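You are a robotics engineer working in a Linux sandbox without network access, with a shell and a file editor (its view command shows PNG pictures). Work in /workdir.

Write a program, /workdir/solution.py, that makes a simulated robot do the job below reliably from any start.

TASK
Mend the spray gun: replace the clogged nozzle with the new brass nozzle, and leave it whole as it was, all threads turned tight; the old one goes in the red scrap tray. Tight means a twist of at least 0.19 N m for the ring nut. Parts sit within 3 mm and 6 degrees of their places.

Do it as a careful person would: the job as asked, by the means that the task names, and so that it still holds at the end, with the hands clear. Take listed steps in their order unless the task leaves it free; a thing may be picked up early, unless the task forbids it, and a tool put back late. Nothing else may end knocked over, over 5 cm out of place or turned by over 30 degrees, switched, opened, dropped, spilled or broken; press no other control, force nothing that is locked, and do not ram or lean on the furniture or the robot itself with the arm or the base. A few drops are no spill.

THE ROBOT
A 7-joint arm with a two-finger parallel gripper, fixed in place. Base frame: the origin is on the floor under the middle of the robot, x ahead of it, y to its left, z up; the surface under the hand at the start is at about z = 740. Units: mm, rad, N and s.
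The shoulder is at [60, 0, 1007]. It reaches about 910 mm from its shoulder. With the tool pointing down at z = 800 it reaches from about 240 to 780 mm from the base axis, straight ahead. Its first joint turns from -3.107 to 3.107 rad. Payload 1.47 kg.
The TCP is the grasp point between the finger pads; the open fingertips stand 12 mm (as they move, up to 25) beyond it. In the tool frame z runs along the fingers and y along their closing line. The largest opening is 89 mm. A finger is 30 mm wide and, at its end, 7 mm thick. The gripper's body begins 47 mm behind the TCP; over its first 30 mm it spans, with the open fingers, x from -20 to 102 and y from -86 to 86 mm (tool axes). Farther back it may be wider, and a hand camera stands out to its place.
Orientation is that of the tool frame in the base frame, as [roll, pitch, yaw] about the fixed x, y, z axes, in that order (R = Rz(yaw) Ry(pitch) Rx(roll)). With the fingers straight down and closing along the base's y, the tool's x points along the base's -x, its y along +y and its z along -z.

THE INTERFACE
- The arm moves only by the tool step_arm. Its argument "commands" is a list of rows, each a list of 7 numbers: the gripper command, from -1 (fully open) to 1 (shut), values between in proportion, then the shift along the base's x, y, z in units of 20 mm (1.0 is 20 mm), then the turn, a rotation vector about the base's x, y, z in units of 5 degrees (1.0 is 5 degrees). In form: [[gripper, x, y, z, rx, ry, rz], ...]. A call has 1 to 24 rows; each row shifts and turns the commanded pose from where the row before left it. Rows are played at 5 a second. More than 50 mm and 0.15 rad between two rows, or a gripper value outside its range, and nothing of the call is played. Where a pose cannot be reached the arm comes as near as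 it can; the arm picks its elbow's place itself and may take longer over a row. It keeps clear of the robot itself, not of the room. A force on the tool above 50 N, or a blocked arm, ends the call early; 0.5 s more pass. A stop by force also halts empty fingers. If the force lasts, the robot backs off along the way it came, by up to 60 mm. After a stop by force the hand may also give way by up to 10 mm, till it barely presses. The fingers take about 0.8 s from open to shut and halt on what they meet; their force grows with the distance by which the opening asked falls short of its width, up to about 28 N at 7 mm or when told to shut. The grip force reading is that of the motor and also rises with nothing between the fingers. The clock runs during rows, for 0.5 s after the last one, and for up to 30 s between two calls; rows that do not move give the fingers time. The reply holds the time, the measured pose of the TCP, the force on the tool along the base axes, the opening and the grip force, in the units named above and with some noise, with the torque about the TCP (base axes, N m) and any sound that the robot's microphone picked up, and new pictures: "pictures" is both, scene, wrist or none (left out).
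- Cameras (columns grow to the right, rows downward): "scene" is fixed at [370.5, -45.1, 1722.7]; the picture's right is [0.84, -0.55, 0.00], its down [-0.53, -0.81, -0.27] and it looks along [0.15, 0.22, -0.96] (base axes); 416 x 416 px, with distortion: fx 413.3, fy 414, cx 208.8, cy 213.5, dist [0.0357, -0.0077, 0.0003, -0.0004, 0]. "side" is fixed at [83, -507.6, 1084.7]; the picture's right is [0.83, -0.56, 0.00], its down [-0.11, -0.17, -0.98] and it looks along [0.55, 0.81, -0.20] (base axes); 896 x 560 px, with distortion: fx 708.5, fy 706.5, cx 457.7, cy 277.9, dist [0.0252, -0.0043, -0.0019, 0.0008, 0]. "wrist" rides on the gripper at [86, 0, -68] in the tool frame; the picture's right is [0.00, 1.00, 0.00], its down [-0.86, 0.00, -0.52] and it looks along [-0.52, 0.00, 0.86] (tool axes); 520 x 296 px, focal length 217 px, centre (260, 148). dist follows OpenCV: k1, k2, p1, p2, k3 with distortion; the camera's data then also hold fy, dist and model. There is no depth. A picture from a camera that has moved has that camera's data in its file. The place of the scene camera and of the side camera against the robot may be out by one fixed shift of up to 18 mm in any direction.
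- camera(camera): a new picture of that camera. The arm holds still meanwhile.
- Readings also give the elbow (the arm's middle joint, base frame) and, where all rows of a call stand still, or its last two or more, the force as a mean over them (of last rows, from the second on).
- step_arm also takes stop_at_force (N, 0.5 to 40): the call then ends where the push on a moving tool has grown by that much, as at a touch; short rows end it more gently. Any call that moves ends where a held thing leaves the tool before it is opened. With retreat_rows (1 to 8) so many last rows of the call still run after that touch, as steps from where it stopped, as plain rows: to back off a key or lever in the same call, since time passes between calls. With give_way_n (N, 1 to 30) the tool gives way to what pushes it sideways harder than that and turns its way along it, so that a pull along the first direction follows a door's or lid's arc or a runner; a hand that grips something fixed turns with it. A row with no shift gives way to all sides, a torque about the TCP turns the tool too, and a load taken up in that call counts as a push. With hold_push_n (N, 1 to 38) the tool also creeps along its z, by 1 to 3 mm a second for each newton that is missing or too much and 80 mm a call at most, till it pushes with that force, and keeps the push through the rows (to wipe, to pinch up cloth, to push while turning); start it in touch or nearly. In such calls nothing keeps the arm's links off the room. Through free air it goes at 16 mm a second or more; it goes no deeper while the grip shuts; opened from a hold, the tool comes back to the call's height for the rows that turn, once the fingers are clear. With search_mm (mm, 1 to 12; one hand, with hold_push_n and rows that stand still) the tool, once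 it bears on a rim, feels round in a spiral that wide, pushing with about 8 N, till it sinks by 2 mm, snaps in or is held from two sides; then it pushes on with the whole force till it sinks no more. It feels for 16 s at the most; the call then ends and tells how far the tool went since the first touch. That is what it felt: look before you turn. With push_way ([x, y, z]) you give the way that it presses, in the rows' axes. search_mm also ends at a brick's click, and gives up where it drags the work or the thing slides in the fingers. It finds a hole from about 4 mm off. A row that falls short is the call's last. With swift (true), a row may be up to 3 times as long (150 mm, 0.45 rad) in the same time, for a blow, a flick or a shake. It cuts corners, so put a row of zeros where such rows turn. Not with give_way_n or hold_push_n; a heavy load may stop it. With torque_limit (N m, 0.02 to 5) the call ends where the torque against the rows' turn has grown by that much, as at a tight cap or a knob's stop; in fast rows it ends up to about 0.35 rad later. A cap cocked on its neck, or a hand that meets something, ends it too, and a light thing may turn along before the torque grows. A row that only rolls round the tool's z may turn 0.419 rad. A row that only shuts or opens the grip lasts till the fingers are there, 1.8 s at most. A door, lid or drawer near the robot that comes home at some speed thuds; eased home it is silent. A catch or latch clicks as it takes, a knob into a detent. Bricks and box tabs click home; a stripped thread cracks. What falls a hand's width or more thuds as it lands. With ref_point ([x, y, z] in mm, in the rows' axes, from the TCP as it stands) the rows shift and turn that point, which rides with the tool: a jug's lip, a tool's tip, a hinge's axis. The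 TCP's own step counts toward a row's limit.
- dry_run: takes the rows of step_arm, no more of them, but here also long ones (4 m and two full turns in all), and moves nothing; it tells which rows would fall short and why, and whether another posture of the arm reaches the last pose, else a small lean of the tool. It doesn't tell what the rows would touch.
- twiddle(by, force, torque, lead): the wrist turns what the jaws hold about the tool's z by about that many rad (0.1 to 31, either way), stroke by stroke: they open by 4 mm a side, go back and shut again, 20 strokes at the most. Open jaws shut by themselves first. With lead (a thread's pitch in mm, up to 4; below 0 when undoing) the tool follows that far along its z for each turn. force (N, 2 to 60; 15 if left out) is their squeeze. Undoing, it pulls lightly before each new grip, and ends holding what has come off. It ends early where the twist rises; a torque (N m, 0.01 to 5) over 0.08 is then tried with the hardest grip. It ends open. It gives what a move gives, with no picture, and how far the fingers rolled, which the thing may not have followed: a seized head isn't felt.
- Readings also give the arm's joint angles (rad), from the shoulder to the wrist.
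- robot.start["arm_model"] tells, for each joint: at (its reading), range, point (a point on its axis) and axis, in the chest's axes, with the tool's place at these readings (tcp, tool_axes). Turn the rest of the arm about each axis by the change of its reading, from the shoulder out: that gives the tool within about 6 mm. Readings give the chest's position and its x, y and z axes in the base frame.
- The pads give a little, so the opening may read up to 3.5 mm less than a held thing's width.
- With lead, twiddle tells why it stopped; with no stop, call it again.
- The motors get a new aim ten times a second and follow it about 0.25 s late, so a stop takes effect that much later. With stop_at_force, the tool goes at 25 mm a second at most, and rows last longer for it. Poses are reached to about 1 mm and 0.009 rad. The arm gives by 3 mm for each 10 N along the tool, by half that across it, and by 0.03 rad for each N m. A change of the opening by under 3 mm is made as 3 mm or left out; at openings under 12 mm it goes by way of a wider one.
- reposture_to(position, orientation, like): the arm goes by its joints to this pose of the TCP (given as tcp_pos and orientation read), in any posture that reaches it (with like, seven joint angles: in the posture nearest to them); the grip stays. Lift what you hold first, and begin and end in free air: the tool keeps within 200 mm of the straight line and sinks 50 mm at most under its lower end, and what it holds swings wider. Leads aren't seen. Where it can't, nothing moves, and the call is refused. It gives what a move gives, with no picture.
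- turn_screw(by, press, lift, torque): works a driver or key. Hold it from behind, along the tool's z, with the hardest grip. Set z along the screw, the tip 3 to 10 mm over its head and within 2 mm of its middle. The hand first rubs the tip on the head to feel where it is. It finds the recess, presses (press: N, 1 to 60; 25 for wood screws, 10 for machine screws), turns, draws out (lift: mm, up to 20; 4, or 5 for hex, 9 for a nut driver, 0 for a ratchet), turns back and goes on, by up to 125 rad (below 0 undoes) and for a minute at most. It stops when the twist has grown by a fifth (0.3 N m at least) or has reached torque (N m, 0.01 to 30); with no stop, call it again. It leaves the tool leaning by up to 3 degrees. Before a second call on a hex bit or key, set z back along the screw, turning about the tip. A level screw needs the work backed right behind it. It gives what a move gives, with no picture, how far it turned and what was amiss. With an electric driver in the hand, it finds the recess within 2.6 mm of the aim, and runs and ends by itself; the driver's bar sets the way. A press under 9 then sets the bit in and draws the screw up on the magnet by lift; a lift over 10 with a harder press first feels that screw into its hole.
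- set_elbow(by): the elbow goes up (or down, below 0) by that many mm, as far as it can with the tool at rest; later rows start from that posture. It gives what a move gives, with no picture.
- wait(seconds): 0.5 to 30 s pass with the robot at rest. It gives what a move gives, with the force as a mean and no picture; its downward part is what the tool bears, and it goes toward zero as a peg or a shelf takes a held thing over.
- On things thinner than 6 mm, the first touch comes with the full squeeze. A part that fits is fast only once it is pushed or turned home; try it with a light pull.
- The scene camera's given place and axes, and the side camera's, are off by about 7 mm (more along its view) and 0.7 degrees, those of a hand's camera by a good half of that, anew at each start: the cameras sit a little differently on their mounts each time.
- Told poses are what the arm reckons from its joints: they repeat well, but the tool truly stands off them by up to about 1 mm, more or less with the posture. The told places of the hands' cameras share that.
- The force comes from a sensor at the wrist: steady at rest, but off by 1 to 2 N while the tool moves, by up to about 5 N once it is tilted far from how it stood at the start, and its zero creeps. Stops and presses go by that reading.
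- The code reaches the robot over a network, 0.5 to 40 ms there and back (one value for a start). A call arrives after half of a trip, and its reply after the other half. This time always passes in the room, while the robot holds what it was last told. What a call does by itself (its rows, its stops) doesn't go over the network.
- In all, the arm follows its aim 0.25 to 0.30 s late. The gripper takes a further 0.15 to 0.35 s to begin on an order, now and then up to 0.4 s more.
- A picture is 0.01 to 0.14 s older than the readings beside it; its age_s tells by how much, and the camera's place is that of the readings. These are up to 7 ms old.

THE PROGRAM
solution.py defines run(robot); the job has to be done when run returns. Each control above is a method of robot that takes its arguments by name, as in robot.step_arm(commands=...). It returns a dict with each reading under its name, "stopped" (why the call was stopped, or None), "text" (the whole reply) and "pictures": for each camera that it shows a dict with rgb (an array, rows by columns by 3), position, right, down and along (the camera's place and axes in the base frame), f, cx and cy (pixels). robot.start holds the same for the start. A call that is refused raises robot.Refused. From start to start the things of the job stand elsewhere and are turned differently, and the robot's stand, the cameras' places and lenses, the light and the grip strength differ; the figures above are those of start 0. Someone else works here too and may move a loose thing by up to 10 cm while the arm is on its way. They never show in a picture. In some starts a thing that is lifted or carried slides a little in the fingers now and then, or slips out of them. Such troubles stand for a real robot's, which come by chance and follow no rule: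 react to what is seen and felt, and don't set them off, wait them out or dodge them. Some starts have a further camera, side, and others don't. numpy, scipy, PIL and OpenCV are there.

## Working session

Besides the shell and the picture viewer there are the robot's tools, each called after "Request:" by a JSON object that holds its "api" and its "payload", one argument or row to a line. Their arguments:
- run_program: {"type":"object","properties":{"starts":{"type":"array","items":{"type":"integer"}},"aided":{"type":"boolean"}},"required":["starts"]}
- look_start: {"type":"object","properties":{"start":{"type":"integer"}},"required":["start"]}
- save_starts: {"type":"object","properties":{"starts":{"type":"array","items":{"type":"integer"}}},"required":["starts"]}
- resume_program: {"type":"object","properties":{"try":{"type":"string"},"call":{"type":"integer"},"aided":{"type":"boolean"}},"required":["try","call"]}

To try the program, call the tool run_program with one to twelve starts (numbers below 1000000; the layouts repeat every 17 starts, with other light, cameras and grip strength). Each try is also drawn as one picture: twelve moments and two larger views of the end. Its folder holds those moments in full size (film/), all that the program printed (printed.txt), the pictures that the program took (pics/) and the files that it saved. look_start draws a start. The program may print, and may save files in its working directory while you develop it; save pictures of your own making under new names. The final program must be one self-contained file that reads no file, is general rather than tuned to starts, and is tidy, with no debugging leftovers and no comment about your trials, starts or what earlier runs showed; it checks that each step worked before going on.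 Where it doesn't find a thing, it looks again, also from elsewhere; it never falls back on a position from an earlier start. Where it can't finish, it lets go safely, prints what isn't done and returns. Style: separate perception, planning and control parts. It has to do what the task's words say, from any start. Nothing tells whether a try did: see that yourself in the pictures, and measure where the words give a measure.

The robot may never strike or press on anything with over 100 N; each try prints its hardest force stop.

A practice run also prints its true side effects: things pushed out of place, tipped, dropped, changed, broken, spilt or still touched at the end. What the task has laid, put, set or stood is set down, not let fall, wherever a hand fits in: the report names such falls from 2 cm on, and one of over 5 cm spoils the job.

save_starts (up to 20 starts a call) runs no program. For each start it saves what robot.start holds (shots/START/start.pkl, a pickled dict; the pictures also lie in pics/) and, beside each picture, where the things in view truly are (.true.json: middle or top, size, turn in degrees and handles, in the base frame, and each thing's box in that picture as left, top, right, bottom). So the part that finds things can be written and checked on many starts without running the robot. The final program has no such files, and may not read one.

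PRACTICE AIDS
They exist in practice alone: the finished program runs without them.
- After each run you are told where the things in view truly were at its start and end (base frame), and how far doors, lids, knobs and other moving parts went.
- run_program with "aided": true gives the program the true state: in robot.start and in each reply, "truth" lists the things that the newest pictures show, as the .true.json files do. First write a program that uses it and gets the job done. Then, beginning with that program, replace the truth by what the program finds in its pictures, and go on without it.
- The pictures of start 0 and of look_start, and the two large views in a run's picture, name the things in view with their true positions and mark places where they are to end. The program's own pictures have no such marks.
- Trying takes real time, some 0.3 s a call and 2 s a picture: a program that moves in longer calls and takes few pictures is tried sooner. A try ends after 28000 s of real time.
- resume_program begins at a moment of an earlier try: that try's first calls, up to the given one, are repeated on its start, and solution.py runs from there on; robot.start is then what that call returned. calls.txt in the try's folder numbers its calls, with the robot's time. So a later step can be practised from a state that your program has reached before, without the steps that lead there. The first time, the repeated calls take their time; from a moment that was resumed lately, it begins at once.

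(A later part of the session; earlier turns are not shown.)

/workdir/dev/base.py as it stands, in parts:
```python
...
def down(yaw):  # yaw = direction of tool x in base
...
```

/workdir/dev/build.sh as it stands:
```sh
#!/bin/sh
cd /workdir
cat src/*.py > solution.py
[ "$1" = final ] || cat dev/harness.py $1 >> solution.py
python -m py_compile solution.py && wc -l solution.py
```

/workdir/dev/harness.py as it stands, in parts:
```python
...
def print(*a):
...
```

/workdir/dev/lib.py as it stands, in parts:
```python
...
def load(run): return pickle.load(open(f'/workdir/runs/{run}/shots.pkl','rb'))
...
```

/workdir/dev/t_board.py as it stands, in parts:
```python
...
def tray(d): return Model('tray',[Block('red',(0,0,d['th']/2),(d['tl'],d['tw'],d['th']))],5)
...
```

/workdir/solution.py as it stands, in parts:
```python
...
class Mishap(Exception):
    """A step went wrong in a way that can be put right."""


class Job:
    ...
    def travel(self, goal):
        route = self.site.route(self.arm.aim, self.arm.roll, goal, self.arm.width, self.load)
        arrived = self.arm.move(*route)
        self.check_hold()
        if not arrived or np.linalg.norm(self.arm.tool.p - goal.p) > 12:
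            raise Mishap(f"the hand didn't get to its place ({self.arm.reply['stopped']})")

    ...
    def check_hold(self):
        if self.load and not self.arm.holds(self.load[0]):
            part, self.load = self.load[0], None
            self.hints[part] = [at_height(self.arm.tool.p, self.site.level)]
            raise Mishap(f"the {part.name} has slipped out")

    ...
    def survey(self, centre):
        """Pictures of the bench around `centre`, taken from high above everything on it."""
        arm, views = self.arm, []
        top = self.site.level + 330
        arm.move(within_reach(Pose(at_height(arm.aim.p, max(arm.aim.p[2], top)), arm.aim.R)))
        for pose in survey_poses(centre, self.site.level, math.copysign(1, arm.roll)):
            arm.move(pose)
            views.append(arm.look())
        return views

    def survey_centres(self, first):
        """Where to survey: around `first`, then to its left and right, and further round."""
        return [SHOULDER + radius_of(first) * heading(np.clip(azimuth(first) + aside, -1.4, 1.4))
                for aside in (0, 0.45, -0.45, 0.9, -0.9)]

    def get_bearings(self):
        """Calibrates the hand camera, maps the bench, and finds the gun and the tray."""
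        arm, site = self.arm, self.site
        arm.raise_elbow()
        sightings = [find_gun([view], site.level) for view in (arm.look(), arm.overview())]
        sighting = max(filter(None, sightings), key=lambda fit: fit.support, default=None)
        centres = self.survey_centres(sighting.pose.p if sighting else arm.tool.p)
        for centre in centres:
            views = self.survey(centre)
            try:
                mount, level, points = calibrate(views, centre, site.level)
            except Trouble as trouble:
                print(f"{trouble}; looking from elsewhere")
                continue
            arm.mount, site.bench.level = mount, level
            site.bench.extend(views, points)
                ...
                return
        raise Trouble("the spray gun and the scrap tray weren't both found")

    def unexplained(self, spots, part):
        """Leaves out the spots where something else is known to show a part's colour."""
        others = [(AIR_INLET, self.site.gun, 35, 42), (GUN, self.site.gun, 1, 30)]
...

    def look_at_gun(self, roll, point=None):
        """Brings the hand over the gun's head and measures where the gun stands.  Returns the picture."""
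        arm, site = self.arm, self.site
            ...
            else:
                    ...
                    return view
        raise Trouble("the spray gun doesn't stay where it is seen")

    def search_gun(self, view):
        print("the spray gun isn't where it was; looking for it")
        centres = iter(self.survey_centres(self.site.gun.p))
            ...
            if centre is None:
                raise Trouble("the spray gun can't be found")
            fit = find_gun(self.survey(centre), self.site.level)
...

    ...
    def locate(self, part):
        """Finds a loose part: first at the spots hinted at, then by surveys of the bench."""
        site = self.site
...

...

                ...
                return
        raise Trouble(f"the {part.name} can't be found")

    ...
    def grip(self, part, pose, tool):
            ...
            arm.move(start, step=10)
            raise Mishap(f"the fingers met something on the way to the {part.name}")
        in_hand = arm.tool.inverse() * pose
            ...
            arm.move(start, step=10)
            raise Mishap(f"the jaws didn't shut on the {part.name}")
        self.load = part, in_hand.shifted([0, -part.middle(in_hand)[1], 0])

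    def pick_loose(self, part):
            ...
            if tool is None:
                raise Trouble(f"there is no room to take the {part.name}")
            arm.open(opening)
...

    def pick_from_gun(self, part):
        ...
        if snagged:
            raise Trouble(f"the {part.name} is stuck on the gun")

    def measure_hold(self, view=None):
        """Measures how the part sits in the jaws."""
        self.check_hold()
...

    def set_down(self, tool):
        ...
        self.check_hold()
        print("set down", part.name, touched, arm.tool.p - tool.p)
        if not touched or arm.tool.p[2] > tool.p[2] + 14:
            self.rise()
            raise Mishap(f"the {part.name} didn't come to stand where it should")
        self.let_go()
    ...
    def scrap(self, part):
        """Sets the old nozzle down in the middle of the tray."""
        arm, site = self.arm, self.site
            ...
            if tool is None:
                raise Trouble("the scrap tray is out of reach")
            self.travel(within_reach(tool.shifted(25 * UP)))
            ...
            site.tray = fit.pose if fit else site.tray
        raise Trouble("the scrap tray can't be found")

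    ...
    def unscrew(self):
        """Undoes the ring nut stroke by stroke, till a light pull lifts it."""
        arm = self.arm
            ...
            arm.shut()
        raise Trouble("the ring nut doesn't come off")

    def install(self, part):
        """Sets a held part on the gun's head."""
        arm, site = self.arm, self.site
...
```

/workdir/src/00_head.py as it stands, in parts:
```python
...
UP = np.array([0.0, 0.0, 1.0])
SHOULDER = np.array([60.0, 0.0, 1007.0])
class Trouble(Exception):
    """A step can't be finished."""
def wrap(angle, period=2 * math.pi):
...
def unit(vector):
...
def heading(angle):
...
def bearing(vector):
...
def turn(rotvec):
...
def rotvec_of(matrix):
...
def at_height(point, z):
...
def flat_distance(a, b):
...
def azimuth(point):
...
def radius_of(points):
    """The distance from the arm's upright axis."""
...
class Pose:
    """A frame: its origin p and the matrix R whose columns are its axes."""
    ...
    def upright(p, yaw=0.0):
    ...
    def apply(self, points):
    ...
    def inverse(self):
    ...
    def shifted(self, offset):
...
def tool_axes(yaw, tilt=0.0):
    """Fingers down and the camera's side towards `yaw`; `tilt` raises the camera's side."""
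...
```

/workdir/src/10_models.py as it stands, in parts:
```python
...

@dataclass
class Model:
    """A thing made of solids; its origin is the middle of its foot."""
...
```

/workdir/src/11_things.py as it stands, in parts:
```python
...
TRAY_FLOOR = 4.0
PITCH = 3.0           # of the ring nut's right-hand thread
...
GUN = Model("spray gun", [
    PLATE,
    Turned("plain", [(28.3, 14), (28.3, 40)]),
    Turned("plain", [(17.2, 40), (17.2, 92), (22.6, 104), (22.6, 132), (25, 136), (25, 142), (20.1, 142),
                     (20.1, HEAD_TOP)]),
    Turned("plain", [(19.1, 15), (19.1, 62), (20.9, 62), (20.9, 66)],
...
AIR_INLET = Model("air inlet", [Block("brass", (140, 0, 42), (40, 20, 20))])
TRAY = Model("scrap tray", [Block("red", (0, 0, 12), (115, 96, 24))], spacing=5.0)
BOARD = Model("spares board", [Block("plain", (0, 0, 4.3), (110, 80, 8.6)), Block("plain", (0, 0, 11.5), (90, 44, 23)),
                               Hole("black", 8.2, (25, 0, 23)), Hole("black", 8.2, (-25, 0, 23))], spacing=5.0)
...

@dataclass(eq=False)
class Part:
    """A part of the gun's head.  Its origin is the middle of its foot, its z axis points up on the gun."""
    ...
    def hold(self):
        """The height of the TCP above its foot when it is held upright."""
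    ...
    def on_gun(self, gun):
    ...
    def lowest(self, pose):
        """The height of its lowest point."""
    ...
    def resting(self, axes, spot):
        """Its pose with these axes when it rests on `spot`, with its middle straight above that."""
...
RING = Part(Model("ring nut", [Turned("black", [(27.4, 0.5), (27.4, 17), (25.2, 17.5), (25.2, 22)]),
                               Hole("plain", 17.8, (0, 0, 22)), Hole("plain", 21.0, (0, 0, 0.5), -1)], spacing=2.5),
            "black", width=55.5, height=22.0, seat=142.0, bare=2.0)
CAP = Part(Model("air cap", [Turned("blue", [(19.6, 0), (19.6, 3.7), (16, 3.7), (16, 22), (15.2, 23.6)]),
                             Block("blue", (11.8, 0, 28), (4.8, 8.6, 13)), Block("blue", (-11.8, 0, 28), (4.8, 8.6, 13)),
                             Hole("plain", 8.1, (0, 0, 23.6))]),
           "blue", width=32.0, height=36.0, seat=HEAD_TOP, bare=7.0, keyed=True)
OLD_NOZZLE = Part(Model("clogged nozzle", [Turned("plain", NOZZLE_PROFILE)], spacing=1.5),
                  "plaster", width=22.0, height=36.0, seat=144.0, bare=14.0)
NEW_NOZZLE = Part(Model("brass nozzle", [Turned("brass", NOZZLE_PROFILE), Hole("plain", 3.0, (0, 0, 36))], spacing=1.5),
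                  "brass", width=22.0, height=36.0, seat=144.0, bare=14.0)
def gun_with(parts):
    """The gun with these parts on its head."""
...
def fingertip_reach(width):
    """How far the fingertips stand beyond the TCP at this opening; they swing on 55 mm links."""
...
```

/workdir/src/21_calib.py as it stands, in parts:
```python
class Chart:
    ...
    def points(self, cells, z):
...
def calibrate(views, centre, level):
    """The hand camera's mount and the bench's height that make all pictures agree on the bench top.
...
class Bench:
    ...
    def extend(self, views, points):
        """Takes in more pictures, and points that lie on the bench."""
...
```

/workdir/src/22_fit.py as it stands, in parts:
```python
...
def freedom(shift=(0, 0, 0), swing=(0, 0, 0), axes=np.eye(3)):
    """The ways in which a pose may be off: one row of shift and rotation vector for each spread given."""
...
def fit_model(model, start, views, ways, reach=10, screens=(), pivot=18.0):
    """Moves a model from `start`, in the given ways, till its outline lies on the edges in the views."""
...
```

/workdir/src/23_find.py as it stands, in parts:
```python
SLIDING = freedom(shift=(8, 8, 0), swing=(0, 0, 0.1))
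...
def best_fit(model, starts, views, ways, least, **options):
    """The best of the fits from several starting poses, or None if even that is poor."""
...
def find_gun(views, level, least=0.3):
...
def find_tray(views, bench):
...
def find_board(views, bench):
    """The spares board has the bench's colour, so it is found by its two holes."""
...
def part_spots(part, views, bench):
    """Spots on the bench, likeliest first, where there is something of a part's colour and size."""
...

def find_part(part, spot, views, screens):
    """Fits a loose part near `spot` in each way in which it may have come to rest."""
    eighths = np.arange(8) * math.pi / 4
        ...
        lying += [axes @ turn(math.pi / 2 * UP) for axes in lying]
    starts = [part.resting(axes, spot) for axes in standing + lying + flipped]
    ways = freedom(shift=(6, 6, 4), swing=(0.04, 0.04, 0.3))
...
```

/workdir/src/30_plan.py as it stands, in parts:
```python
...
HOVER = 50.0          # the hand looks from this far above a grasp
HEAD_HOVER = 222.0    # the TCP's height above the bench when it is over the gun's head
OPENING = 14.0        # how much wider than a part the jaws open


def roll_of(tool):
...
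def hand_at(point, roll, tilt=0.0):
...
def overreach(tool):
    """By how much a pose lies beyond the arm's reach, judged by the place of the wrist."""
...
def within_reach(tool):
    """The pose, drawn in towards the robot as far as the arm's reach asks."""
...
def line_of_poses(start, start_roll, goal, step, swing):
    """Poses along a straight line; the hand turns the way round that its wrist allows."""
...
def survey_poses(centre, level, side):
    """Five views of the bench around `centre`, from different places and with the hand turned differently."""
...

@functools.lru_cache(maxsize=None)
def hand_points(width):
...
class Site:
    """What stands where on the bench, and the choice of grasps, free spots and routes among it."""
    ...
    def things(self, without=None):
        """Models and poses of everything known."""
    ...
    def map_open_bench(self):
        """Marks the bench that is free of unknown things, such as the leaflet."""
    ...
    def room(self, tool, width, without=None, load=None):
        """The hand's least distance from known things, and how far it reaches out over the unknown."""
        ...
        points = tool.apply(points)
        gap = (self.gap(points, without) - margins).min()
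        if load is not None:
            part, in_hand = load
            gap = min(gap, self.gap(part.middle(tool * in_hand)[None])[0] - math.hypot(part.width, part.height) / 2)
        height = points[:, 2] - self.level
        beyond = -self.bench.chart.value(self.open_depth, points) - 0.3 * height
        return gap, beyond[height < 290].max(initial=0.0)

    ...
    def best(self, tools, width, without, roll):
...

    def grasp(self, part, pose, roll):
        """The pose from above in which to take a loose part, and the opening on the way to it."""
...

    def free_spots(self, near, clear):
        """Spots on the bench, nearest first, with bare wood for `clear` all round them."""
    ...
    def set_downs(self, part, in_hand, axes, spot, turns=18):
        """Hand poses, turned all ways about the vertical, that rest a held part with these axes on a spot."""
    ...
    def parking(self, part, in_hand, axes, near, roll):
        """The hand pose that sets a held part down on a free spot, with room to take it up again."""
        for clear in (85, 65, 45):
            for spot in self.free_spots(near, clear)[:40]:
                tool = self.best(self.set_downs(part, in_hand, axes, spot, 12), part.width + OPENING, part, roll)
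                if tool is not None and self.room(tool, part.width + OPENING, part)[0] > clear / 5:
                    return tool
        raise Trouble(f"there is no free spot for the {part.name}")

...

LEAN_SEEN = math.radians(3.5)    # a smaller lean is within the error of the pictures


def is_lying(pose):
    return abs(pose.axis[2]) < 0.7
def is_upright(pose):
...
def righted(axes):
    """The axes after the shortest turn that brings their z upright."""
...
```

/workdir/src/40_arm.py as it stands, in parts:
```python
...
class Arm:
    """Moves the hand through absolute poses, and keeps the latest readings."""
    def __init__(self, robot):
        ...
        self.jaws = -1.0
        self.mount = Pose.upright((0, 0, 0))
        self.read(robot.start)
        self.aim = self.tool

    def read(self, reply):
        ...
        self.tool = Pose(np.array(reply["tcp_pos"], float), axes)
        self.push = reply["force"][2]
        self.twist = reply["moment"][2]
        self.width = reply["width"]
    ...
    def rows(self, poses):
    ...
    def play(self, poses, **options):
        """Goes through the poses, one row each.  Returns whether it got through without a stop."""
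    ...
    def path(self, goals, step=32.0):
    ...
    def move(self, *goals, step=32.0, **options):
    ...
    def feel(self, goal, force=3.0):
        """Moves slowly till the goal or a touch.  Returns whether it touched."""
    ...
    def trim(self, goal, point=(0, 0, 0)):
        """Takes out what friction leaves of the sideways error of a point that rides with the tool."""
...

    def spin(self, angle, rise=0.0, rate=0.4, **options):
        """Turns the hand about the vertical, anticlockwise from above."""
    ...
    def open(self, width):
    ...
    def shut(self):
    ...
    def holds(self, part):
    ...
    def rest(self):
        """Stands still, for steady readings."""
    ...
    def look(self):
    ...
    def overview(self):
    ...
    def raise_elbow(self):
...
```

Request:
{"api": "run_program", "payload": {
  "starts": [0],
  "aided": true
}}

```text
start 0: the program ran to its end; ended at 115 s after 66 calls; force stops 0; side effects: none; picture: runs/009_start0/film.png
truly, at the start (base frame, mm): plaster spray gun middle [517.0, 159.0, 818.0], turned -79.0 degrees; brass nozzle middle [545.0, 429.0, 758.0], turned 88.0 degrees; air cap middle [510.0, 198.0, 914.0], turned -79.0 degrees; ring nut middle [510.0, 198.0, 893.0], turned -79.0 degrees; clogged nozzle middle [510.0, 198.0, 902.0], turned -79.0 degrees; gun scrap top [587.0, -76.0, 744.0], turned -80.0 degrees
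truly, at the end (base frame, mm): plaster spray gun middle [517.0, 159.0, 818.0], turned -80.0 degrees; brass nozzle middle [545.0, 429.0, 758.0], turned 88.0 degrees; air cap middle [510.0, 200.0, 914.0], turned -83.0 degrees; ring nut middle [355.0, 157.0, 751.0], turned -151.0 degrees; clogged nozzle middle [510.0, 199.0, 902.0], turned -82.0 degrees; gun scrap top [587.0, -76.0, 744.0], turned -80.0 degrees; spares board middle [577.0, 365.0, 751.0], turned -85.0 degrees; red scrap tray middle [587.0, -76.0, 752.0], turned -80.0 degrees
```

```bash
cd /workdir/runs/009_start0 && cat log.txt; tail -22 moves.txt | cut -c1-260
```

```text
[18 34s] examine brass nozzle [544.  427.  739.1] [array([544. , 427. , 739.1])] [0.77]
[18 34s] located brass nozzle [545.9 428.9 757.5] 0.4
[21 41s] gun [-0.2  0.6  0. ] 0.58
[28 52s] unscrew 907.3 -4.3999999999999995
[35 63s] unscrew 909.2 -4.3999999999999995
[42 75s] unscrew 911.6 -4.3
[49 86s] unscrew 913.2 -4.6
[56 97s] unscrew 915.2 -4.2
[63 109s] unscrew 920.5 -0.39999999999999997
[65 113s] hold ring nut [ 0.2  0.  13.5] [ 0.4  0.5 13.3] [0.3 0.2 0. ] 0.49
[66 115s] not done: the ring nut has slipped out
[66 115s] END cpu 5
50 step_arm n1 {} t86.6 [511.2, 197.2, 913.2] [3.14, 0.002, 2.409] F[-1.3, -3.9, 0.4] M[0.0, -0.1, -0.02] w55.8 j7 -1.957    
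51 step_arm n1 {} t88.2 [511.3, 197.1, 913.2] [3.14, 0.002, 2.409] F[-0.1, 0.1, -0.2] M[-0.01, -0.01, -0.01] w65.5 j7 -1.958    
52 step_arm n10 {} t90.7 [511.3, 199.6, 913.3] [3.14, 0.0, -1.593] F[-0.1, 0.1, 0.0] M[-0.01, -0.02, -0.01] w65.5 j7 2.018    
53 step_arm n1 {} t92.6 [510.1, 199.8, 913.4] [3.138, -0.002, -1.587] F[-4.2, -0.9, 1.6] M[-0.03, -0.09, -0.01] w55.0 j7 2.012    
54 step_arm n10 {} t95.2 [511.1, 197.4, 915.2] [3.14, 0.002, 2.412] F[-2.3, -3.1, 1.1] M[0.0, -0.06, -0.02] w55.0 j7 -1.96    
55 step_arm n3 {} t96.3 [511.1, 197.4, 915.2] [3.14, 0.002, 2.412] F[-0.4, -2.8, -4.2] M[0.08, -0.17, -0.04] w55.0 j7 -1.962    
56 step_arm n2 {} t97.3 [511.1, 197.4, 915.2] [3.14, 0.002, 2.412] F[-0.1, -2.9, -4.4] M[0.12, -0.14, -0.04] w55.0 j7 -1.962    
## [56 97s] unscrew 915.2 -4.2
57 step_arm n1 {} t98.0 [511.1, 197.4, 915.2] [3.14, 0.002, 2.412] F[-2.7, -4.1, 0.8] M[0.07, -0.06, -0.04] w55.0 j7 -1.962    
58 step_arm n1 {} t99.6 [511.1, 197.4, 915.3] [3.138, 0.0, 2.414] F[0.0, 0.1, 0.0] M[-0.01, 0.0, 0.0] w65.5 j7 -1.965    
59 step_arm n10 {} t102.1 [510.9, 199.4, 915.2] [3.142, -0.002, -1.588] F[0.0, 0.1, -0.3] M[-0.02, -0.01, 0.0] w65.5 j7 2.012    
60 step_arm n1 {} t104.0 [510.1, 199.6, 915.4] [3.138, -0.002, -1.585] F[-4.1, -1.1, 1.2] M[0.01, -0.09, 0.0] w56.2 j7 2.011    
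61 step_arm n10 {} t106.6 [511.2, 197.8, 917.3] [-3.136, 0.002, 2.414] F[-0.8, -2.6, -0.9] M[-0.09, 0.02, 0.0] w56.2 j7 -1.958    
62 step_arm n3 {} t107.7 [511.1, 199.9, 920.2] [-3.138, 0.0, 2.416] F[-0.3, -0.6, -0.8] M[0.04, -0.05, -0.01] w56.2 j7 -1.96    
63 step_arm n2 {} t108.7 [510.7, 199.8, 920.5] [-3.138, 0.0, 2.416] F[0.0, -0.4, -0.6] M[-0.02, -0.01, -0.01] w56.2 j7 -1.958    
## [63 109s] unscrew 920.5 -0.39999999999999997
64 step_arm n14 {'stop_at_force': 8.0} t112.0 [511.1, 199.8, 962.7] [-3.14, 0.0, 2.416] F[-0.2, 0.1, -0.7] M[-0.02, -0.03, -0.01] w56.2 j7 -1.972    
65 step_arm n1 {'pictures': 'wrist'} t112.8 [511.2, 199.8, 962.7] [-3.138, 0.0, 2.416] F[0.0, 0.2, -0.8] M[-0.03, 0.0, -0.01] w56.2 j7 -1.972   brass [545.0, 429.0, 758.0] y88.0 t0 | air c [510.0, 200.0, 914.0] y-83.0 t0 | ring  [510.0, 201.0, 950.0] y-145.0 t
## [65 113s] hold ring nut [ 0.2  0.  13.5] [ 0.4  0.5 13.3] [0.3 0.2 0. ] 0.49
66 step_arm n12 {} t115.1 [369.5, 160.0, 918.4] [-3.136, 0.005, 1.892] F[0.1, 0.0, -0.3] M[-0.01, -0.01, -0.01] w15.6 j7 -1.531 stopped in row 9: the held thing left the tool; the commanded pose is now the measured one   
## [66 115s] not done: the ring nut has slipped out
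## [66 115s] END cpu 5
```

```bash
cd /workdir && cat > dev/x1.py <<'EOF'
def _run(robot):
    a=Arm(robot); a.raise_elbow()
    _bi.print([ (j['range']) for j in robot.start['arm_model']['joints']] if 'joints' in robot.start['arm_model'] else robot.start['arm_model'])
    def dry(goals):
        P=a.path(goals); P=[P[int(k)] for k in np.linspace(len(P)-1,0,min(len(P),24),endpoint=False)[::-1]]
        r=robot.dry_run(commands=a.rows(P)); return r
    r=dry([hand_at([500,0,900],0)]); _bi.print({k:v for k,v in r.items() if k not in('pictures','truth')})
    r=dry([hand_at([500,0,900],0),hand_at([900,0,900],0)]); _bi.print({k:v for k,v in r.items() if k not in('pictures','truth')})
    for tilt in (-33,57):
      for rad in (380,450,520,590,660):
        o=''
        for roll in (-2.25,-1.5,-0.75,0,0.75,1.5,2.25):
            g=hand_at([60+rad,0,775],roll,math.radians(tilt))
            r=dry([hand_at([500,0,900],0),g.shifted(60*UP),g]); o+=f" {'.' if 'short' not in r['text'] or 'no row' in r['text'].lower() else 'X'}{overreach(g):5.0f}"
        _bi.print(tilt,rad,o)
EOF
dev/build.sh dev/x1.py
```

```text
1473 solution.py
```

Request:
{"api": "run_program", "payload": {
  "starts": [0],
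  "aided": true
}}

```text
start 0: the program ran to its end; ended at 2 s after 73 calls; force stops 0; side effects: none; picture: runs/010_start0/film.png
truly, at the start (base frame, mm): plaster spray gun middle [517.0, 159.0, 818.0], turned -79.0 degrees; brass nozzle middle [545.0, 429.0, 758.0], turned 88.0 degrees; air cap middle [510.0, 198.0, 914.0], turned -79.0 degrees; ring nut middle [510.0, 198.0, 893.0], turned -79.0 degrees; clogged nozzle middle [510.0, 198.0, 902.0], turned -79.0 degrees; gun scrap top [587.0, -76.0, 744.0], turned -80.0 degrees
truly, at the end (base frame, mm): plaster spray gun middle [517.0, 159.0, 818.0], turned -79.0 degrees; brass nozzle middle [545.0, 429.0, 758.0], turned 88.0 degrees; air cap middle [510.0, 198.0, 914.0], turned -79.0 degrees; ring nut middle [510.0, 198.0, 893.0], turned -79.0 degrees; clogged nozzle middle [510.0, 198.0, 902.0], turned -79.0 degrees; gun scrap top [587.0, -76.0, 744.0], turned -80.0 degrees
{'at': [1.27426, -0.45204, -0.62937, 1.91114, -0.25988, 1.60326, -2.45481], 'range': [[-3.05433, 3.05433], [-2.02458, 2.05949], [-3.05433, 3.05433], [-0.05236, 3.15905], [-3.05433, 3.05433], [-1.65806, 3.10669], [-3.05433, 3.05433]], 'point': [[60.0, 0.0, 0.0], [60.0, 0.0, 0.0], [22.6, -122.4, 263.6], [63.3, -94.9, 282.1], [339.0, 104.8, 368.1], [339.0, 104.8, 368.1], [397.8, 153.0, 271.1]], 'axis': [[0.0, 0.0, 1.0], [-0.9563, 0.2923, 0.0], [-0.1277, -0.4178, 0.8995], [-0.6183, 0.7427, 0.2572], [0.7736, 0.6328, 0.0326], [-0.6332, 0.774, 0.0004], [-0.0001, 0.0004, -1.0]], 'slides': [False, False, False, False, False, False, False], 'tcp': [397.8, 153.0, 121.3], 'tool_axes': [[-1.0, 0.0011, 0.0001], [0.0011, 1.0, 0.0004], [-0.0001, 0.0004, -1.0]]}
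{'stopped': None, 'text': 'every row is in reach', 'every row is in reach': ''}
{'stopped': None, 'text': 'would fall short: row 22, 23, 24 (row 22: the arm is stretched; short by 38.0 mm and 0.0 rad; no clear posture reaches the last pose from here)', 'would fall short': 'row 22, 23, 24 (row 22: the arm is stretched; short by 38.0 mm and 0.0 rad; no clear posture reaches the last pose from here)'}
-33 380  . -394 . -296 . -221 . -194 . -221 . -296 . -394
-33 450  . -328 . -229 . -152 . -124 . -152 . -229 . -328
-33 520  . -260 . -162 .  -83 .  -54 .  -83 . -162 . -260
-33 590  . -192 .  -94 .  -14 X   16 .  -14 .  -94 . -192
-33 660  . -123 .  -25 X   56 X   86 X   56 .  -25 . -123
57 380  . -142 . -254 . -398 . -481 . -398 . -254 . -142
57 450  .  -76 . -194 . -340 . -421 . -340 . -194 .  -76
57 520  .   -9 . -131 . -279 . -357 . -279 . -131 .   -9
57 590  X   58 .  -67 . -215 . -290 . -215 .  -67 X   58
57 660  X  126 .   -1 . -149 . -222 . -149 .   -1 X  126
```

```bash
cd /workdir && python - <<'EOF'
p='src/30_plan.py'; s=open(p).read()
a=s.index('    def grasp(self'); b=s.index('    def free_spots')
s=s[:a]+'''    def grasp(self, part, pose, roll, choices):
        """The best grasp of a loose part from the first list of choices that has one, and the opening for it."""
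        for extra, least in ((OPENING, 3.0), (OPENING / 2, 0.5)):
            for tools in choices:
                tool = self.best(tools, part.width + extra, part, roll)
                if tool is not None and self.room(tool, part.width + extra, part)[0] >= least:
                    return tool, part.width + extra
        return None, None

    def support(self, spot):
        """The height of whatever lies under a spot: the bench, the tray's floor, the board or the gun's plate."""
        if TRAY.gap(self.tray, spot + 10 * UP) < 0:
            return self.level + TRAY_FLOOR
        heights = np.arange(0.5, 30.0)
        gaps = [model.gap(pose, spot + heights[:, None] * UP) for model, pose in self.things() if model in (GUN, BOARD)]
        return self.level + heights[np.min(gaps, axis=0) < 0].max(initial=0.0)

'''+s[b:]
a=s.index('LEAN_SEEN = ')
tail=s[a:]; s=s[:a]
tail=tail[tail.index('def is_lying'):]
s=s.replace('''OPENING = 14.0        # how much wider than a part the jaws open
''','''OPENING = 14.0        # how much wider than a part the jaws open
LEAN_SEEN = 0.06      # a smaller lean of a part is within the error of the pictures
''')
s=s.replace('''@functools.lru_cache(maxsize=None)''',tail+'''def grasps_from_above(part, pose):
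    """Lists of grasps, the first to be preferred: along the axis of a part that stands, across one that lies."""
    middle = part.middle(pose)
    if is_lying(pose):
        tips = max(middle[2] - 9, part.lowest(pose) + 2)
        return [[Pose(at_height(middle, tips + fingertip_reach(part.width)), tool_axes(bearing(pose.axis) + half))
                 for half in (0, math.pi)]]
    axis = pose.axis * np.sign(pose.axis[2]) if LEAN_SEEN < pose.lean < math.pi - LEAN_SEEN else UP
    lean = turn(np.cross(UP, axis))
    return [[Pose(middle + (part.hold + higher - part.height / 2) * axis, lean @ tool_axes(yaw))
             for yaw in np.arange(36) * math.pi / 18] for higher in (0, 2.5)]


def slanted_grasps(part, pose):
    """Grasps from which a quarter turn about the closing line stands a lying part up, or lays a flipped one down.

    The hand leans over the side of the part that is to come up, so that it clears the bench before and after.
    """
    tip, middle, tools = fingertip_reach(part.width), part.middle(pose), []
    for side in [bearing(pose.axis)] if is_lying(pose) else np.arange(12) * math.pi / 6:
        end = part.height / 2 - min(part.bare, 5) if is_lying(pose) else part.width / 2 - 2
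        for axes in (tool_axes(side, -math.radians(33)), tool_axes(side + math.pi, math.radians(57))):
            tool = Pose(middle - (tip - 10) * axes[:, 2], axes)
            corners = tool.apply([(-15, 0, tip), (15, 0, tip)])
            higher = max(part.lowest(pose) + 2 - corners[:, 2].min(), 0)
            back = max(-end - ((corners - middle) @ heading(side)).min(), 0)
            tools.append(tool.shifted(higher * UP + back * heading(side)))
    return [tools[::2], tools[1::2]]


def quarter_turned(axes, tool):
    """A part's axes after the quarter turn that goes with a slanted grasp."""
    if abs(axes[2, 2]) < 0.7:
        return righted(axes)
    return turn(unit(np.cross(UP, tool.axis)) * math.pi / 2) @ axes


@functools.lru_cache(maxsize=None)''')
s=s.replace('''        gap = (self.gap(points, without) - margins).min()
''','''        height = points[:, 2] - self.level
        gap = min((self.gap(points, without) - margins).min(), height[margins > 0].min() + 10)
''')
s=s.replace('''        height = points[:, 2] - self.level
        beyond =''','''        beyond =''')
s=s.replace('''            for spot in self.free_spots(near, clear)[:40]:
                tool = self.best(self.set_downs(part, in_hand, axes, spot, 12), part.width + OPENING, part, roll)
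                if tool is not None and self.room(tool, part.width + OPENING, part)[0] > clear / 5:
                    return tool
''','''            for spot in self.free_spots(near, clear)[:40]:
                tool = self.best(self.set_downs(part, in_hand, axes, spot, 12), part.width + OPENING, part, roll)
                if tool is not None and self.room(tool, part.width + OPENING, part)[0] > clear / 5:
                    return tool
''')
open(p,'w').write(s)

p='src/10_models.py'; s=open(p).read()
s=s.replace('''@dataclass
class Model:''','''@dataclass(eq=False)
class Model:''')
open(p,'w').write(s)

p='src/23_find.py'; s=open(p).read()
s=s.replace('''def find_part(part, spot, views, screens):
    """Fits a loose part near `spot` in each way in which it may have come to rest."""''','''def find_part(part, spots, views, screens):
    """Fits a loose part near the spots, in each way in which it may have come to rest."""''')
s=s.replace("starts = [part.resting(axes, spot) for axes in standing + lying + flipped]","starts = [part.resting(axes, spot) for spot in spots for axes in standing + lying + flipped]")
open(p,'w').write(s)

p='src/40_arm.py'; s=open(p).read()
s=s.replace('''        self.push = reply["force"][2]
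''','''        self.force = np.array(reply["force"], float) - self.tare
''')
s=s.replace('''        self.mount = Pose.upright((0, 0, 0))
''','''        self.mount = Pose.upright((0, 0, 0))
        self.tare = np.zeros(3)
''')
s=s.replace('''    def spin(self''','''    def zero_force(self):
        self.tare, self.force = self.tare + self.force, np.zeros(3)

    def yield_sideways(self):
        """Goes along with the side force of something fixed that the jaws hold."""
        side = at_height(self.force, 0)
        if np.linalg.norm(side) > 1.0:
            self.play([self.aim.shifted(0.25 * side)])

    def spin(self''')
open(p,'w').write(s)
EOF
cat > src/50_job.py <<'EOF'
# ============================================================================
# The job
# ============================================================================

TRIES = 8
STROKE = 4.0          # the turn of one stroke on the ring nut
TIGHT = 0.28          # the twist that the ring nut is given


class Mishap(Exception):
    """A step went wrong in a way that can be put right."""


class Job:
    def __init__(self, robot):
        self.arm = Arm(robot)
        self.site = Site()
        self.load = None       # the part in the jaws, and its pose in the tool frame
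        self.hints = {}        # for parts that aren't placed exactly: spots to look at first

    # -- getting about ---------------------------------------------------------

    def travel(self, goal):
        route = self.site.route(self.arm.aim, self.arm.roll, goal, self.arm.width, self.load)
        arrived = self.arm.move(*route)
        self.check_hold()
        if not arrived or np.linalg.norm(self.arm.tool.p - goal.p) > 12:
            raise Mishap(f"the hand didn't get to its place ({self.arm.reply['stopped']})")

    def rise(self, by=HOVER):
        self.arm.move(within_reach(self.arm.aim.shifted(by * UP)), step=15)
        self.check_hold()

    def check_hold(self):
        if self.load and not self.arm.holds(self.load[0]):
            part, self.load = self.load[0], None
            self.hints[part] = [at_height(self.arm.tool.p, self.site.level)]
            self.arm.open(part.width + OPENING)
            raise Mishap(f"the {part.name} has slipped out")

    # -- finding things --------------------------------------------------------

    def survey(self, centre):
        """Pictures of the bench around `centre`, taken from high above everything on it."""
        arm, views = self.arm, []
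        top = self.site.level + 330
        arm.move(within_reach(Pose(at_height(arm.aim.p, max(arm.aim.p[2], top)), arm.aim.R)))
        for pose in survey_poses(centre, self.site.level, -math.copysign(1, -arm.roll)):
            arm.move(pose)
            views.append(arm.look())
        return views

    def survey_centres(self, first):
        """Where to survey: around `first`, then to its left and right, and further round."""
        return [SHOULDER + radius_of(first) * heading(np.clip(azimuth(first) + aside, -1.4, 1.4))
                for aside in (0, 0.45, -0.45, 0.9, -0.9)]

    def get_bearings(self):
        """Calibrates the hand camera, maps the bench, and finds the gun and the tray."""
        arm, site = self.arm, self.site
        arm.raise_elbow()
        sightings = [find_gun([view], site.level) for view in (arm.look(), arm.overview())]
        sighting = max(filter(None, sightings), key=lambda fit: fit.support, default=None)
        for centre in self.survey_centres(sighting.pose.p if sighting else arm.tool.p):
            views = self.survey(centre)
            try:
                arm.mount, site.bench.level, points = calibrate(views, centre, site.level)
            except Trouble as trouble:
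                print(f"{trouble}; looking from elsewhere")
                continue
            site.bench.extend(views, points)
            fits = find_gun(views, site.level), find_tray(views, site.bench), find_board(views, site.bench)
            site.gun, site.tray, site.board = (fit.pose if fit else old for fit, old
                                               in zip(fits, (site.gun, site.tray, site.board)))
            if site.gun and site.tray:
                break
        else:
            raise Trouble("the spray gun and the scrap tray weren't both found")
        site.map_open_bench()
        self.hints[NEW_NOZZLE] = self.unexplained(part_spots(NEW_NOZZLE, views, site.bench), NEW_NOZZLE)[:3]
        print("calib", arm.mount.p, site.level, site.gun.p)
        side = math.copysign(1, arm.roll)
        close = [self.look_at_gun(side * roll) for roll in (2.0, 0.4, -1.2)]
        arm.mount, site.bench.level, _ = calibrate(views + close, centre, site.level)
        site.gun = Pose(at_height(site.gun.p, site.level), site.gun.R)
        site.gun = fit_model(gun_with(site.mounted), site.gun, close, freedom((4, 4, 1), (0, 0, 0.05)), reach=5).pose
        print("calib", arm.mount.p, site.level, site.gun.p)

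    def unexplained(self, spots, part):
        """Leaves out the spots where something else is known to show a part's colour."""
        others = [(AIR_INLET, self.site.gun, 25, 42), (GUN, self.site.gun, 1, 30)]
        others += [(other.model, pose, 5, 12) for other, pose in self.site.loose.items() if other is not part]
        return [spot for spot in spots
                if all(model.gap(pose, spot + height * UP) > least for model, pose, least, height in others)]

    def look_at_gun(self, roll):
        """Brings the hand over the gun's head and measures where the gun stands.  Returns the picture."""
        arm, site = self.arm, self.site
        for _ in range(TRIES):
            self.travel(within_reach(hand_at(site.gun.p + HEAD_HOVER * UP, roll)))
            view = arm.look()
            arm.zero_force()
            self.check_hold()
            screens = [(self.load[0].model, arm.tool * self.load[1])] if self.load else []
            fit = fit_model(gun_with(site.mounted), site.gun, [view], SLIDING, reach=6, screens=screens)
            print("gun", fit.pose.p, fit.pose.p - site.gun.p, round(math.degrees(fit.pose.yaw), 1), round(fit.support, 2))
            if fit.support < 0.36:
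                self.search_gun(view)
            else:
                moved, site.gun = flat_distance(fit.pose.p, site.gun.p), fit.pose
                if moved < 4:
                    return view
        raise Trouble("the spray gun doesn't stay where it is seen")

    def search_gun(self, view):
        print("the spray gun isn't where it was; looking for it")
        site = self.site
        views = itertools.chain([[view]], map(self.survey, self.survey_centres(site.gun.p)))
        fit = next(filter(None, (find_gun(some, site.gun.p[2]) for some in views)), None)
        if fit is None:
            raise Trouble("the spray gun can't be found")
        site.gun = fit.pose

    def two_views(self, spot):
        """Pictures of a spot from two sides, from as near as there is room."""
        arm, site = self.arm, self.site
        first = np.clip(arm.roll, -1.9, 1.9)
        for height in (105, 150, 230, 290):
            tools = [within_reach(hand_at(spot + height * UP, roll)) for roll in (first, first - math.copysign(1.7, first))]
            rooms = np.array([site.room(tool, arm.width) for tool in line_of_poses(tools[0], first, tools[1], 30, 0.3)])
            if rooms[:, 0].min() > 12 and rooms[:, 1].max() < 40:
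                break
        views = []
        for tool in tools:
            self.travel(tool)
            views.append(arm.look())
        return views

    def examine(self, part, spot):
        """Looks closely at a spot.  Returns the part's pose if it lies there or near by."""
        site = self.site
        for _ in range(3):
            views = self.two_views(spot)
            board = find_board(views, site.bench)
            site.board = board.pose if board else site.board
            spots = [s for s in self.unexplained(part_spots(part, views, site.bench), part) if flat_distance(s, spot) < 200]
            spots = [at_height(s, z) for s in spots[:3] for z in {site.level, site.support(s)}]
            fit = find_part(part, spots, views, [thing for thing in site.things(part) if thing[0] is not TRAY])
            print("examine", part.name, spot, spots, fit and round(fit.support, 2))
            if fit is None or flat_distance(part.middle(fit.pose), spot) < 35:
                break
            spot = at_height(part.middle(fit.pose), site.level)
        return fit and fit.pose

    def examine_head(self, part):
        """Returns the part's pose if it has come to rest on the gun's head."""
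        site = self.site
        views = self.two_views(at_height(site.gun.p, site.level + 130))
        seat = part.on_gun(site.gun)
        yaws = np.arange(6) * math.pi / 6 if part.keyed else [0.0]
        starts = [Pose.upright(seat.p + higher * UP, yaw) for higher in (0, 12, 24) for yaw in yaws]
        fit = best_fit(part.model, starts, views, freedom((4, 4, 6), (0.1, 0.1, 0.3)), 0.35, pivot=part.height / 2)
        print("examine head", part.name, fit and (fit.pose.p - seat.p, fit.pose.lean, fit.support))
        return fit and fit.pose

    def locate(self, part):
        """Finds a loose part: first at the spots hinted at, then by surveys of the bench."""
        site = self.site
        site.loose.pop(part, None)
        hints = self.hints.pop(part, [])

        def findings():
            if any(flat_distance(spot, site.gun.p) < 45 for spot in hints):
                yield self.examine_head(part)
            for spot in hints:
                yield self.examine(part, spot)
            for centre in self.survey_centres(hints[0] if hints else site.gun.p):
                for spot in self.unexplained(part_spots(part, self.survey(centre), site.bench), part)[:4]:
                    yield self.examine(part, spot)

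        pose = next(filter(None, findings()), None)
        if pose is None:
            raise Trouble(f"the {part.name} can't be found")
        site.loose[part] = pose
        print("located", part.name, part.middle(pose), round(math.degrees(pose.lean), 1), round(math.degrees(bearing(pose.axis))))

    # -- taking and setting down -----------------------------------------------

    def grip(self, part, pose, tool, trim=True):
        """Goes down to a grasp, shuts the jaws and checks that the part is between them."""
        arm = self.arm
        start = arm.aim
        arm.move(tool.shifted(32 * UP), step=15)
        if trim:
            arm.trim(arm.aim)
        if arm.feel(tool, force=4.0):
            if arm.tool.p[2] > tool.p[2] + 3:
                arm.move(start, step=10)
                raise Mishap(f"the fingers met something on the way to the {part.name}")
            arm.move(arm.aim.shifted(1.5 * UP))
        in_hand = arm.tool.inverse() * pose
        arm.shut()
        if not arm.holds(part):
            arm.open(part.width + OPENING)
            arm.move(start, step=10)
            raise Mishap(f"the jaws didn't shut on the {part.name}")
        self.load = part, in_hand.shifted([0, -part.middle(in_hand)[1], 0])

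    def pick_loose(self, part, slanted=False):
        """Takes a loose part, after a last look from just above the grasp.  Returns False if there is no room."""
        arm, site = self.arm, self.site
        pose = site.loose[part]
        tool, opening = site.grasp(part, pose, arm.roll, (slanted_grasps if slanted else grasps_from_above)(part, pose))
        if tool is None:
            return False
        arm.open(opening)
        self.travel(within_reach(tool.shifted(HOVER * UP)))
        ways = freedom((4, 4, 0), (0, 0, 0.15 if part.keyed or is_lying(pose) else 0))
        fit = fit_model(part.model, pose, [arm.look()], ways, reach=8, pivot=part.height / 2)
        shift = part.middle(fit.pose) - part.middle(pose)
        print("pick", part.name, shift, round(fit.support, 2), round(roll_of(tool), 2), np.array(site.room(tool, opening, part)))
        del site.loose[part]
        self.hints[part] = [at_height(part.middle(pose), site.level)]
        if fit.support < 0.33 or np.linalg.norm(shift) > 4:
            raise Mishap(f"the {part.name} isn't where it was")
        self.grip(part, fit.pose, tool.shifted(shift))
        self.rise()
        return True

    def pick_from_gun(self, part):
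        arm, site = self.arm, self.site
        roll = -STROKE / 2 if part is RING else np.clip(arm.roll, -1.5, 1.5)
        arm.open(part.width + OPENING)
        self.look_at_gun(roll)
        pose = part.on_gun(site.gun)
        self.grip(part, pose, hand_at(pose.p + part.hold * UP, roll), trim=part is not RING)
        if part is RING:
            self.unscrew()
        else:
            arm.yield_sideways()
        site.mounted.remove(part)
        above = within_reach(Pose(at_height(arm.aim.p, site.gun.p[2] + HEAD_HOVER), arm.aim.R))
        snagged = arm.feel(above, force=6.0)
        self.check_hold()
        if snagged:
            raise Trouble(f"the {part.name} is stuck on the gun")

    def pick(self, part, upright=False):
        """Takes a part from wherever it is; with `upright`, one that lies is stood up first."""
        site = self.site
        if part in site.mounted:
            return self.pick_from_gun(part)
        for _ in range(TRIES):
            if part not in site.loose:
                self.locate(part)
            turning = upright and not is_upright(site.loose[part])
            if turning and self.pick_loose(part, slanted=True):
                self.park(part, quarter_turned((self.arm.tool * self.load[1]).R, self.arm.tool))
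            elif not self.pick_loose(part):
                raise Trouble(f"there is no room to take the {part.name}")
            elif turning:
                self.park(part)
            else:
                return
            self.forget(part)
        raise Trouble(f"the {part.name} can't be stood up")

    def forget(self, part):
        """Marks a part's place as no more than a hint."""
        self.hints[part] = [at_height(part.middle(self.site.loose.pop(part)), self.site.level)]

    def measure_hold(self, view=None):
        """Measures how the part sits in the jaws."""
        view = view or self.arm.look()
        self.check_hold()
        part, in_hand = self.load
        ways = freedom((3, 0.4, 2), (0.01, 0.03, 0.1 if part.keyed else 0), view.tool.R)
        fit = fit_model(part.model, view.tool * in_hand, [view], ways, reach=8, pivot=part.height / 2)
        seen = view.tool.inverse() * fit.pose
        print("hold", part.name, part.middle(in_hand), part.middle(seen), np.degrees(rotvec_of(seen.R @ in_hand.R.T)), round(fit.support, 2))
        if fit.support > 0.3:
            self.load = part, seen

    def set_down(self, tool, level):
        """Lowers the held part till it stands on the level, lets go of it and goes up."""
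        arm, (part, in_hand) = self.arm, self.load
        arm.move(tool.shifted(18 * UP), step=15)
        self.check_hold()
        touched = arm.feel(tool.shifted(-8 * UP))
        self.check_hold()
        print("set down", part.name, touched, arm.tool.p - tool.p)
        if not touched or arm.tool.p[2] > tool.p[2] + 14:
            self.rise()
            raise Mishap(f"the {part.name} didn't come to stand where it should")
        pose = arm.tool * in_hand
        self.site.loose[part] = part.resting(righted(pose.R) if is_upright(pose) else pose.R,
                                             at_height(part.middle(pose), level))
        self.load = None
        arm.open(part.width + OPENING)
        self.rise()

    def park(self, part, axes=None):
        """Sets a held part down on a free spot on the robot's side, as it is held or with the given axes."""
        arm, site = self.arm, self.site
        if axes is None:
            self.measure_hold()
            axes = (arm.tool * self.load[1]).R
            axes = righted(axes) if axes[2, 2] > 0.7 else axes
        near = arm.tool.p - 80 * heading(azimuth(arm.tool.p))
        tool = site.parking(part, self.load[1], axes, near, arm.roll)
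        self.travel(tool.shifted(HOVER * UP))
        self.set_down(tool, site.level)

    def scrap(self, part):
        """Sets the old nozzle down in the middle of the tray."""
        arm, site = self.arm, self.site
        axes = (arm.tool * self.load[1]).R
        for _ in range(TRIES):
            tools = site.set_downs(part, self.load[1], axes, site.tray.p + TRAY_FLOOR * UP)
            tool = site.best([tool.shifted(HOVER * UP) for tool in tools], part.width + OPENING, part, arm.roll)
            if tool is None:
                raise Trouble("the scrap tray is out of reach")
            self.travel(within_reach(tool.shifted(25 * UP)))
            fit = find_tray([arm.look()], site.bench)
            self.check_hold()
            print("tray", fit and (fit.pose.p - site.tray.p, round(fit.support, 2)))
            if fit and flat_distance(fit.pose.p, site.tray.p) < 8:
                return self.set_down(tool.shifted(fit.pose.p - site.tray.p - HOVER * UP), site.level + TRAY_FLOOR)
            fit = fit or find_tray(self.survey(site.tray.p), site.bench)
            site.tray = fit.pose if fit else site.tray
        raise Trouble("the scrap tray can't be found")

    # -- work on the head ------------------------------------------------------

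    def unscrew(self):
        """Undoes the ring nut stroke by stroke, till a light pull lifts it."""
        arm = self.arm
        for _ in range(14):
            arm.yield_sideways()
            arm.spin(STROKE, rise=PITCH * STROKE / (2 * math.pi))
            print("unscrew", arm.aim.p, arm.tool.p, arm.force)
            arm.yield_sideways()
            top = arm.aim
            arm.play([top.shifted(3 * UP)] * 3)
            print("   pull", arm.tool.p, arm.force)
            if arm.force[2] > -2.5:
                return
            arm.move(top)
            arm.open(RING.width + 10)
            arm.spin(-STROKE)
            arm.shut()
        raise Trouble("the ring nut doesn't come off")

    def seating(self, roll):
        """The hand pose, turned nearly by `roll`, that has the held part on its seat."""
        part, in_hand = self.load
        seat = part.on_gun(self.site.gun)
        yaws = (0, math.pi) if part.keyed else np.arange(180) * math.pi / 90
        return min((Pose(seat.p, seat.R @ turn(yaw * UP)) * in_hand.inverse() for yaw in yaws),
                   key=lambda tool: abs(roll_of(tool) - roll))

    def install(self, part):
        """Sets a held part on the gun's head."""
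        arm, site = self.arm, self.site
        self.measure_hold()
        roll = roll_of(self.seating(STROKE / 2 if part is RING else 0.0 if part.keyed else np.clip(arm.roll, -1.5, 1.5)))
        self.measure_hold(self.look_at_gun(roll))
        tool, foot = self.seating(roll), self.load[1].p
        clear, slack = {NEW_NOZZLE: (15.0, 5.0), CAP: (27.0, 4.0), RING: (53.0, 15.0)}[part]
        arm.move(tool.shifted(clear * UP), step=10)
        for aside in [0 * UP] + [radius * heading(angle) for radius, count in ((1.0, 6), (2.0, 10))
                                 for angle in np.arange(count) * 2 * math.pi / count]:
            arm.move(Pose(at_height(tool.p + aside, arm.aim.p[2]), tool.R))
            arm.trim(arm.aim, foot)
            print("over", arm.tool.apply(foot) - tool.apply(foot))
            touched = arm.feel(tool.shifted(aside - 6 * UP))
            self.check_hold()
            print("install", part.name, touched, arm.tool.apply(foot) - tool.apply(foot), arm.force)
            if arm.tool.p[2] < tool.p[2] + slack:
                break
            arm.move(arm.aim.shifted(3 * UP))
        else:
            self.rise(HEAD_HOVER + site.level - arm.aim.p[2])
            self.park(part)
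            raise Mishap(f"the {part.name} didn't go on")
        if part is RING:
            self.screw_on()
        self.load = None
        arm.open(part.width + OPENING)
        site.mounted.append(part)
        self.check_seat(part)

    def check_seat(self, part):
        site = self.site
        view = self.look_at_gun(self.arm.roll)
        seat = part.on_gun(site.gun)
        fit = fit_model(part.model, seat, [view], freedom((1, 1, 4), (0.02, 0.02, 0.2 if part.keyed else 0)), pivot=part.height / 2)
        print("seat", part.name, fit.pose.p - seat.p, round(math.degrees(fit.pose.lean), 1), round(math.degrees(wrap(fit.pose.yaw - seat.yaw)), 1), round(fit.support, 2))

    def screw_on(self):
        arm = self.arm
        for stroke in range(14):
            arm.yield_sideways()
            free = arm.spin(-STROKE, rise=-PITCH * STROKE / (2 * math.pi), rate=0.4 if stroke < 4 else 0.1, torque_limit=0.12)
            print("screw", arm.aim.p, arm.tool.p, arm.force, arm.twist, round(arm.roll, 2), arm.reply["stopped"])
            if not free:
                break
            arm.yield_sideways()
            arm.open(RING.width + 10)
            arm.spin(STROKE)
            arm.shut()
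        for _ in range(20):
            arm.rest()
            print("tight", arm.twist, round(arm.roll, 3), round(roll_of(arm.tool), 3), arm.force, arm.width)
            if abs(arm.twist) > TIGHT:
                break
            arm.spin(-0.03)

    # -- the whole -------------------------------------------------------------

    def transfer(self, part, put, upright=False):
        """Takes a part and puts it somewhere, again after each mishap."""
        for _ in range(TRIES):
            try:
                if not self.load:
                    self.pick(part, upright)
                return put(part)
            except Mishap as mishap:
                print(mishap)
        raise Trouble(f"too much went wrong with the {part.name}")

    def mend(self):
        self.get_bearings()
        self.locate(NEW_NOZZLE)
        self.transfer(RING, self.park)
        self.transfer(CAP, self.park)
        self.transfer(OLD_NOZZLE, self.scrap)
        for part in (NEW_NOZZLE, CAP, RING):
            self.transfer(part, self.install, upright=True)
        self.check_seat(CAP)
        self.rise(60)


def run(robot):
    job = Job(robot)
    try:
        job.mend()
    except (Trouble, Mishap) as trouble:
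        print("not done:", trouble)
EOF
dev/build.sh
```

```text
1574 solution.py
```

Request:
{"api": "run_program", "payload": {
  "starts": [0,5],
  "aided": true
}}

```text
start 0: the program ran to its end; ended at 207 s after 122 calls; force stops 0; side effects: none; picture: runs/011_start0/film.png
truly, at the start (base frame, mm): plaster spray gun middle [517.0, 159.0, 818.0], turned -79.0 degrees; brass nozzle middle [545.0, 429.0, 758.0], turned 88.0 degrees; air cap middle [510.0, 198.0, 914.0], turned -79.0 degrees; ring nut middle [510.0, 198.0, 893.0], turned -79.0 degrees; clogged nozzle middle [510.0, 198.0, 902.0], turned -79.0 degrees; gun scrap top [587.0, -76.0, 744.0], turned -80.0 degrees
truly, at the end (base frame, mm): plaster spray gun middle [517.0, 159.0, 818.0], turned -79.0 degrees; brass nozzle middle [567.0, 433.0, 751.0], turned 102.0 degrees; air cap middle [369.0, 299.0, 758.0], turned -77.0 degrees; ring nut middle [371.0, 162.0, 751.0], turned -173.0 degrees; clogged nozzle middle [588.0, -76.0, 762.0], turned -122.0 degrees; gun scrap top [588.0, -76.0, 744.0], turned -80.0 degrees; spares board middle [577.0, 365.0, 751.0], turned -85.0 degrees; spray gun leaflet middle [882.0, 157.0, 873.0], turned -85.0 degrees

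start 5: the program ran to its end; ended at 417 s after 259 calls; force stops 0; side effects: none; picture: runs/011_start5/film.png
truly, at the start (base frame, mm): plaster spray gun middle [498.0, -182.0, 818.0], turned -160.0 degrees; brass nozzle middle [638.0, 50.0, 751.0], turned -102.0 degrees; air cap middle [536.0, -168.0, 914.0], turned -160.0 degrees; ring nut middle [536.0, -168.0, 893.0], turned -160.0 degrees; clogged nozzle middle [536.0, -168.0, 902.0], turned -160.0 degrees; gun scrap top [555.0, -435.0, 744.0], turned -90.0 degrees
truly, at the end (base frame, mm): plaster spray gun middle [498.0, -182.0, 818.0], turned -160.0 degrees; brass nozzle middle [470.0, 181.0, 751.0], turned -104.0 degrees; air cap middle [449.0, 59.0, 758.0], turned -130.0 degrees; ring nut middle [426.0, -58.0, 751.0], turned 131.0 degrees; clogged nozzle middle [555.0, -434.0, 762.0], turned 180.0 degrees; gun scrap top [556.0, -435.0, 744.0], turned -90.0 degrees; spares board middle [578.0, 65.0, 751.0], turned -99.0 degrees
```

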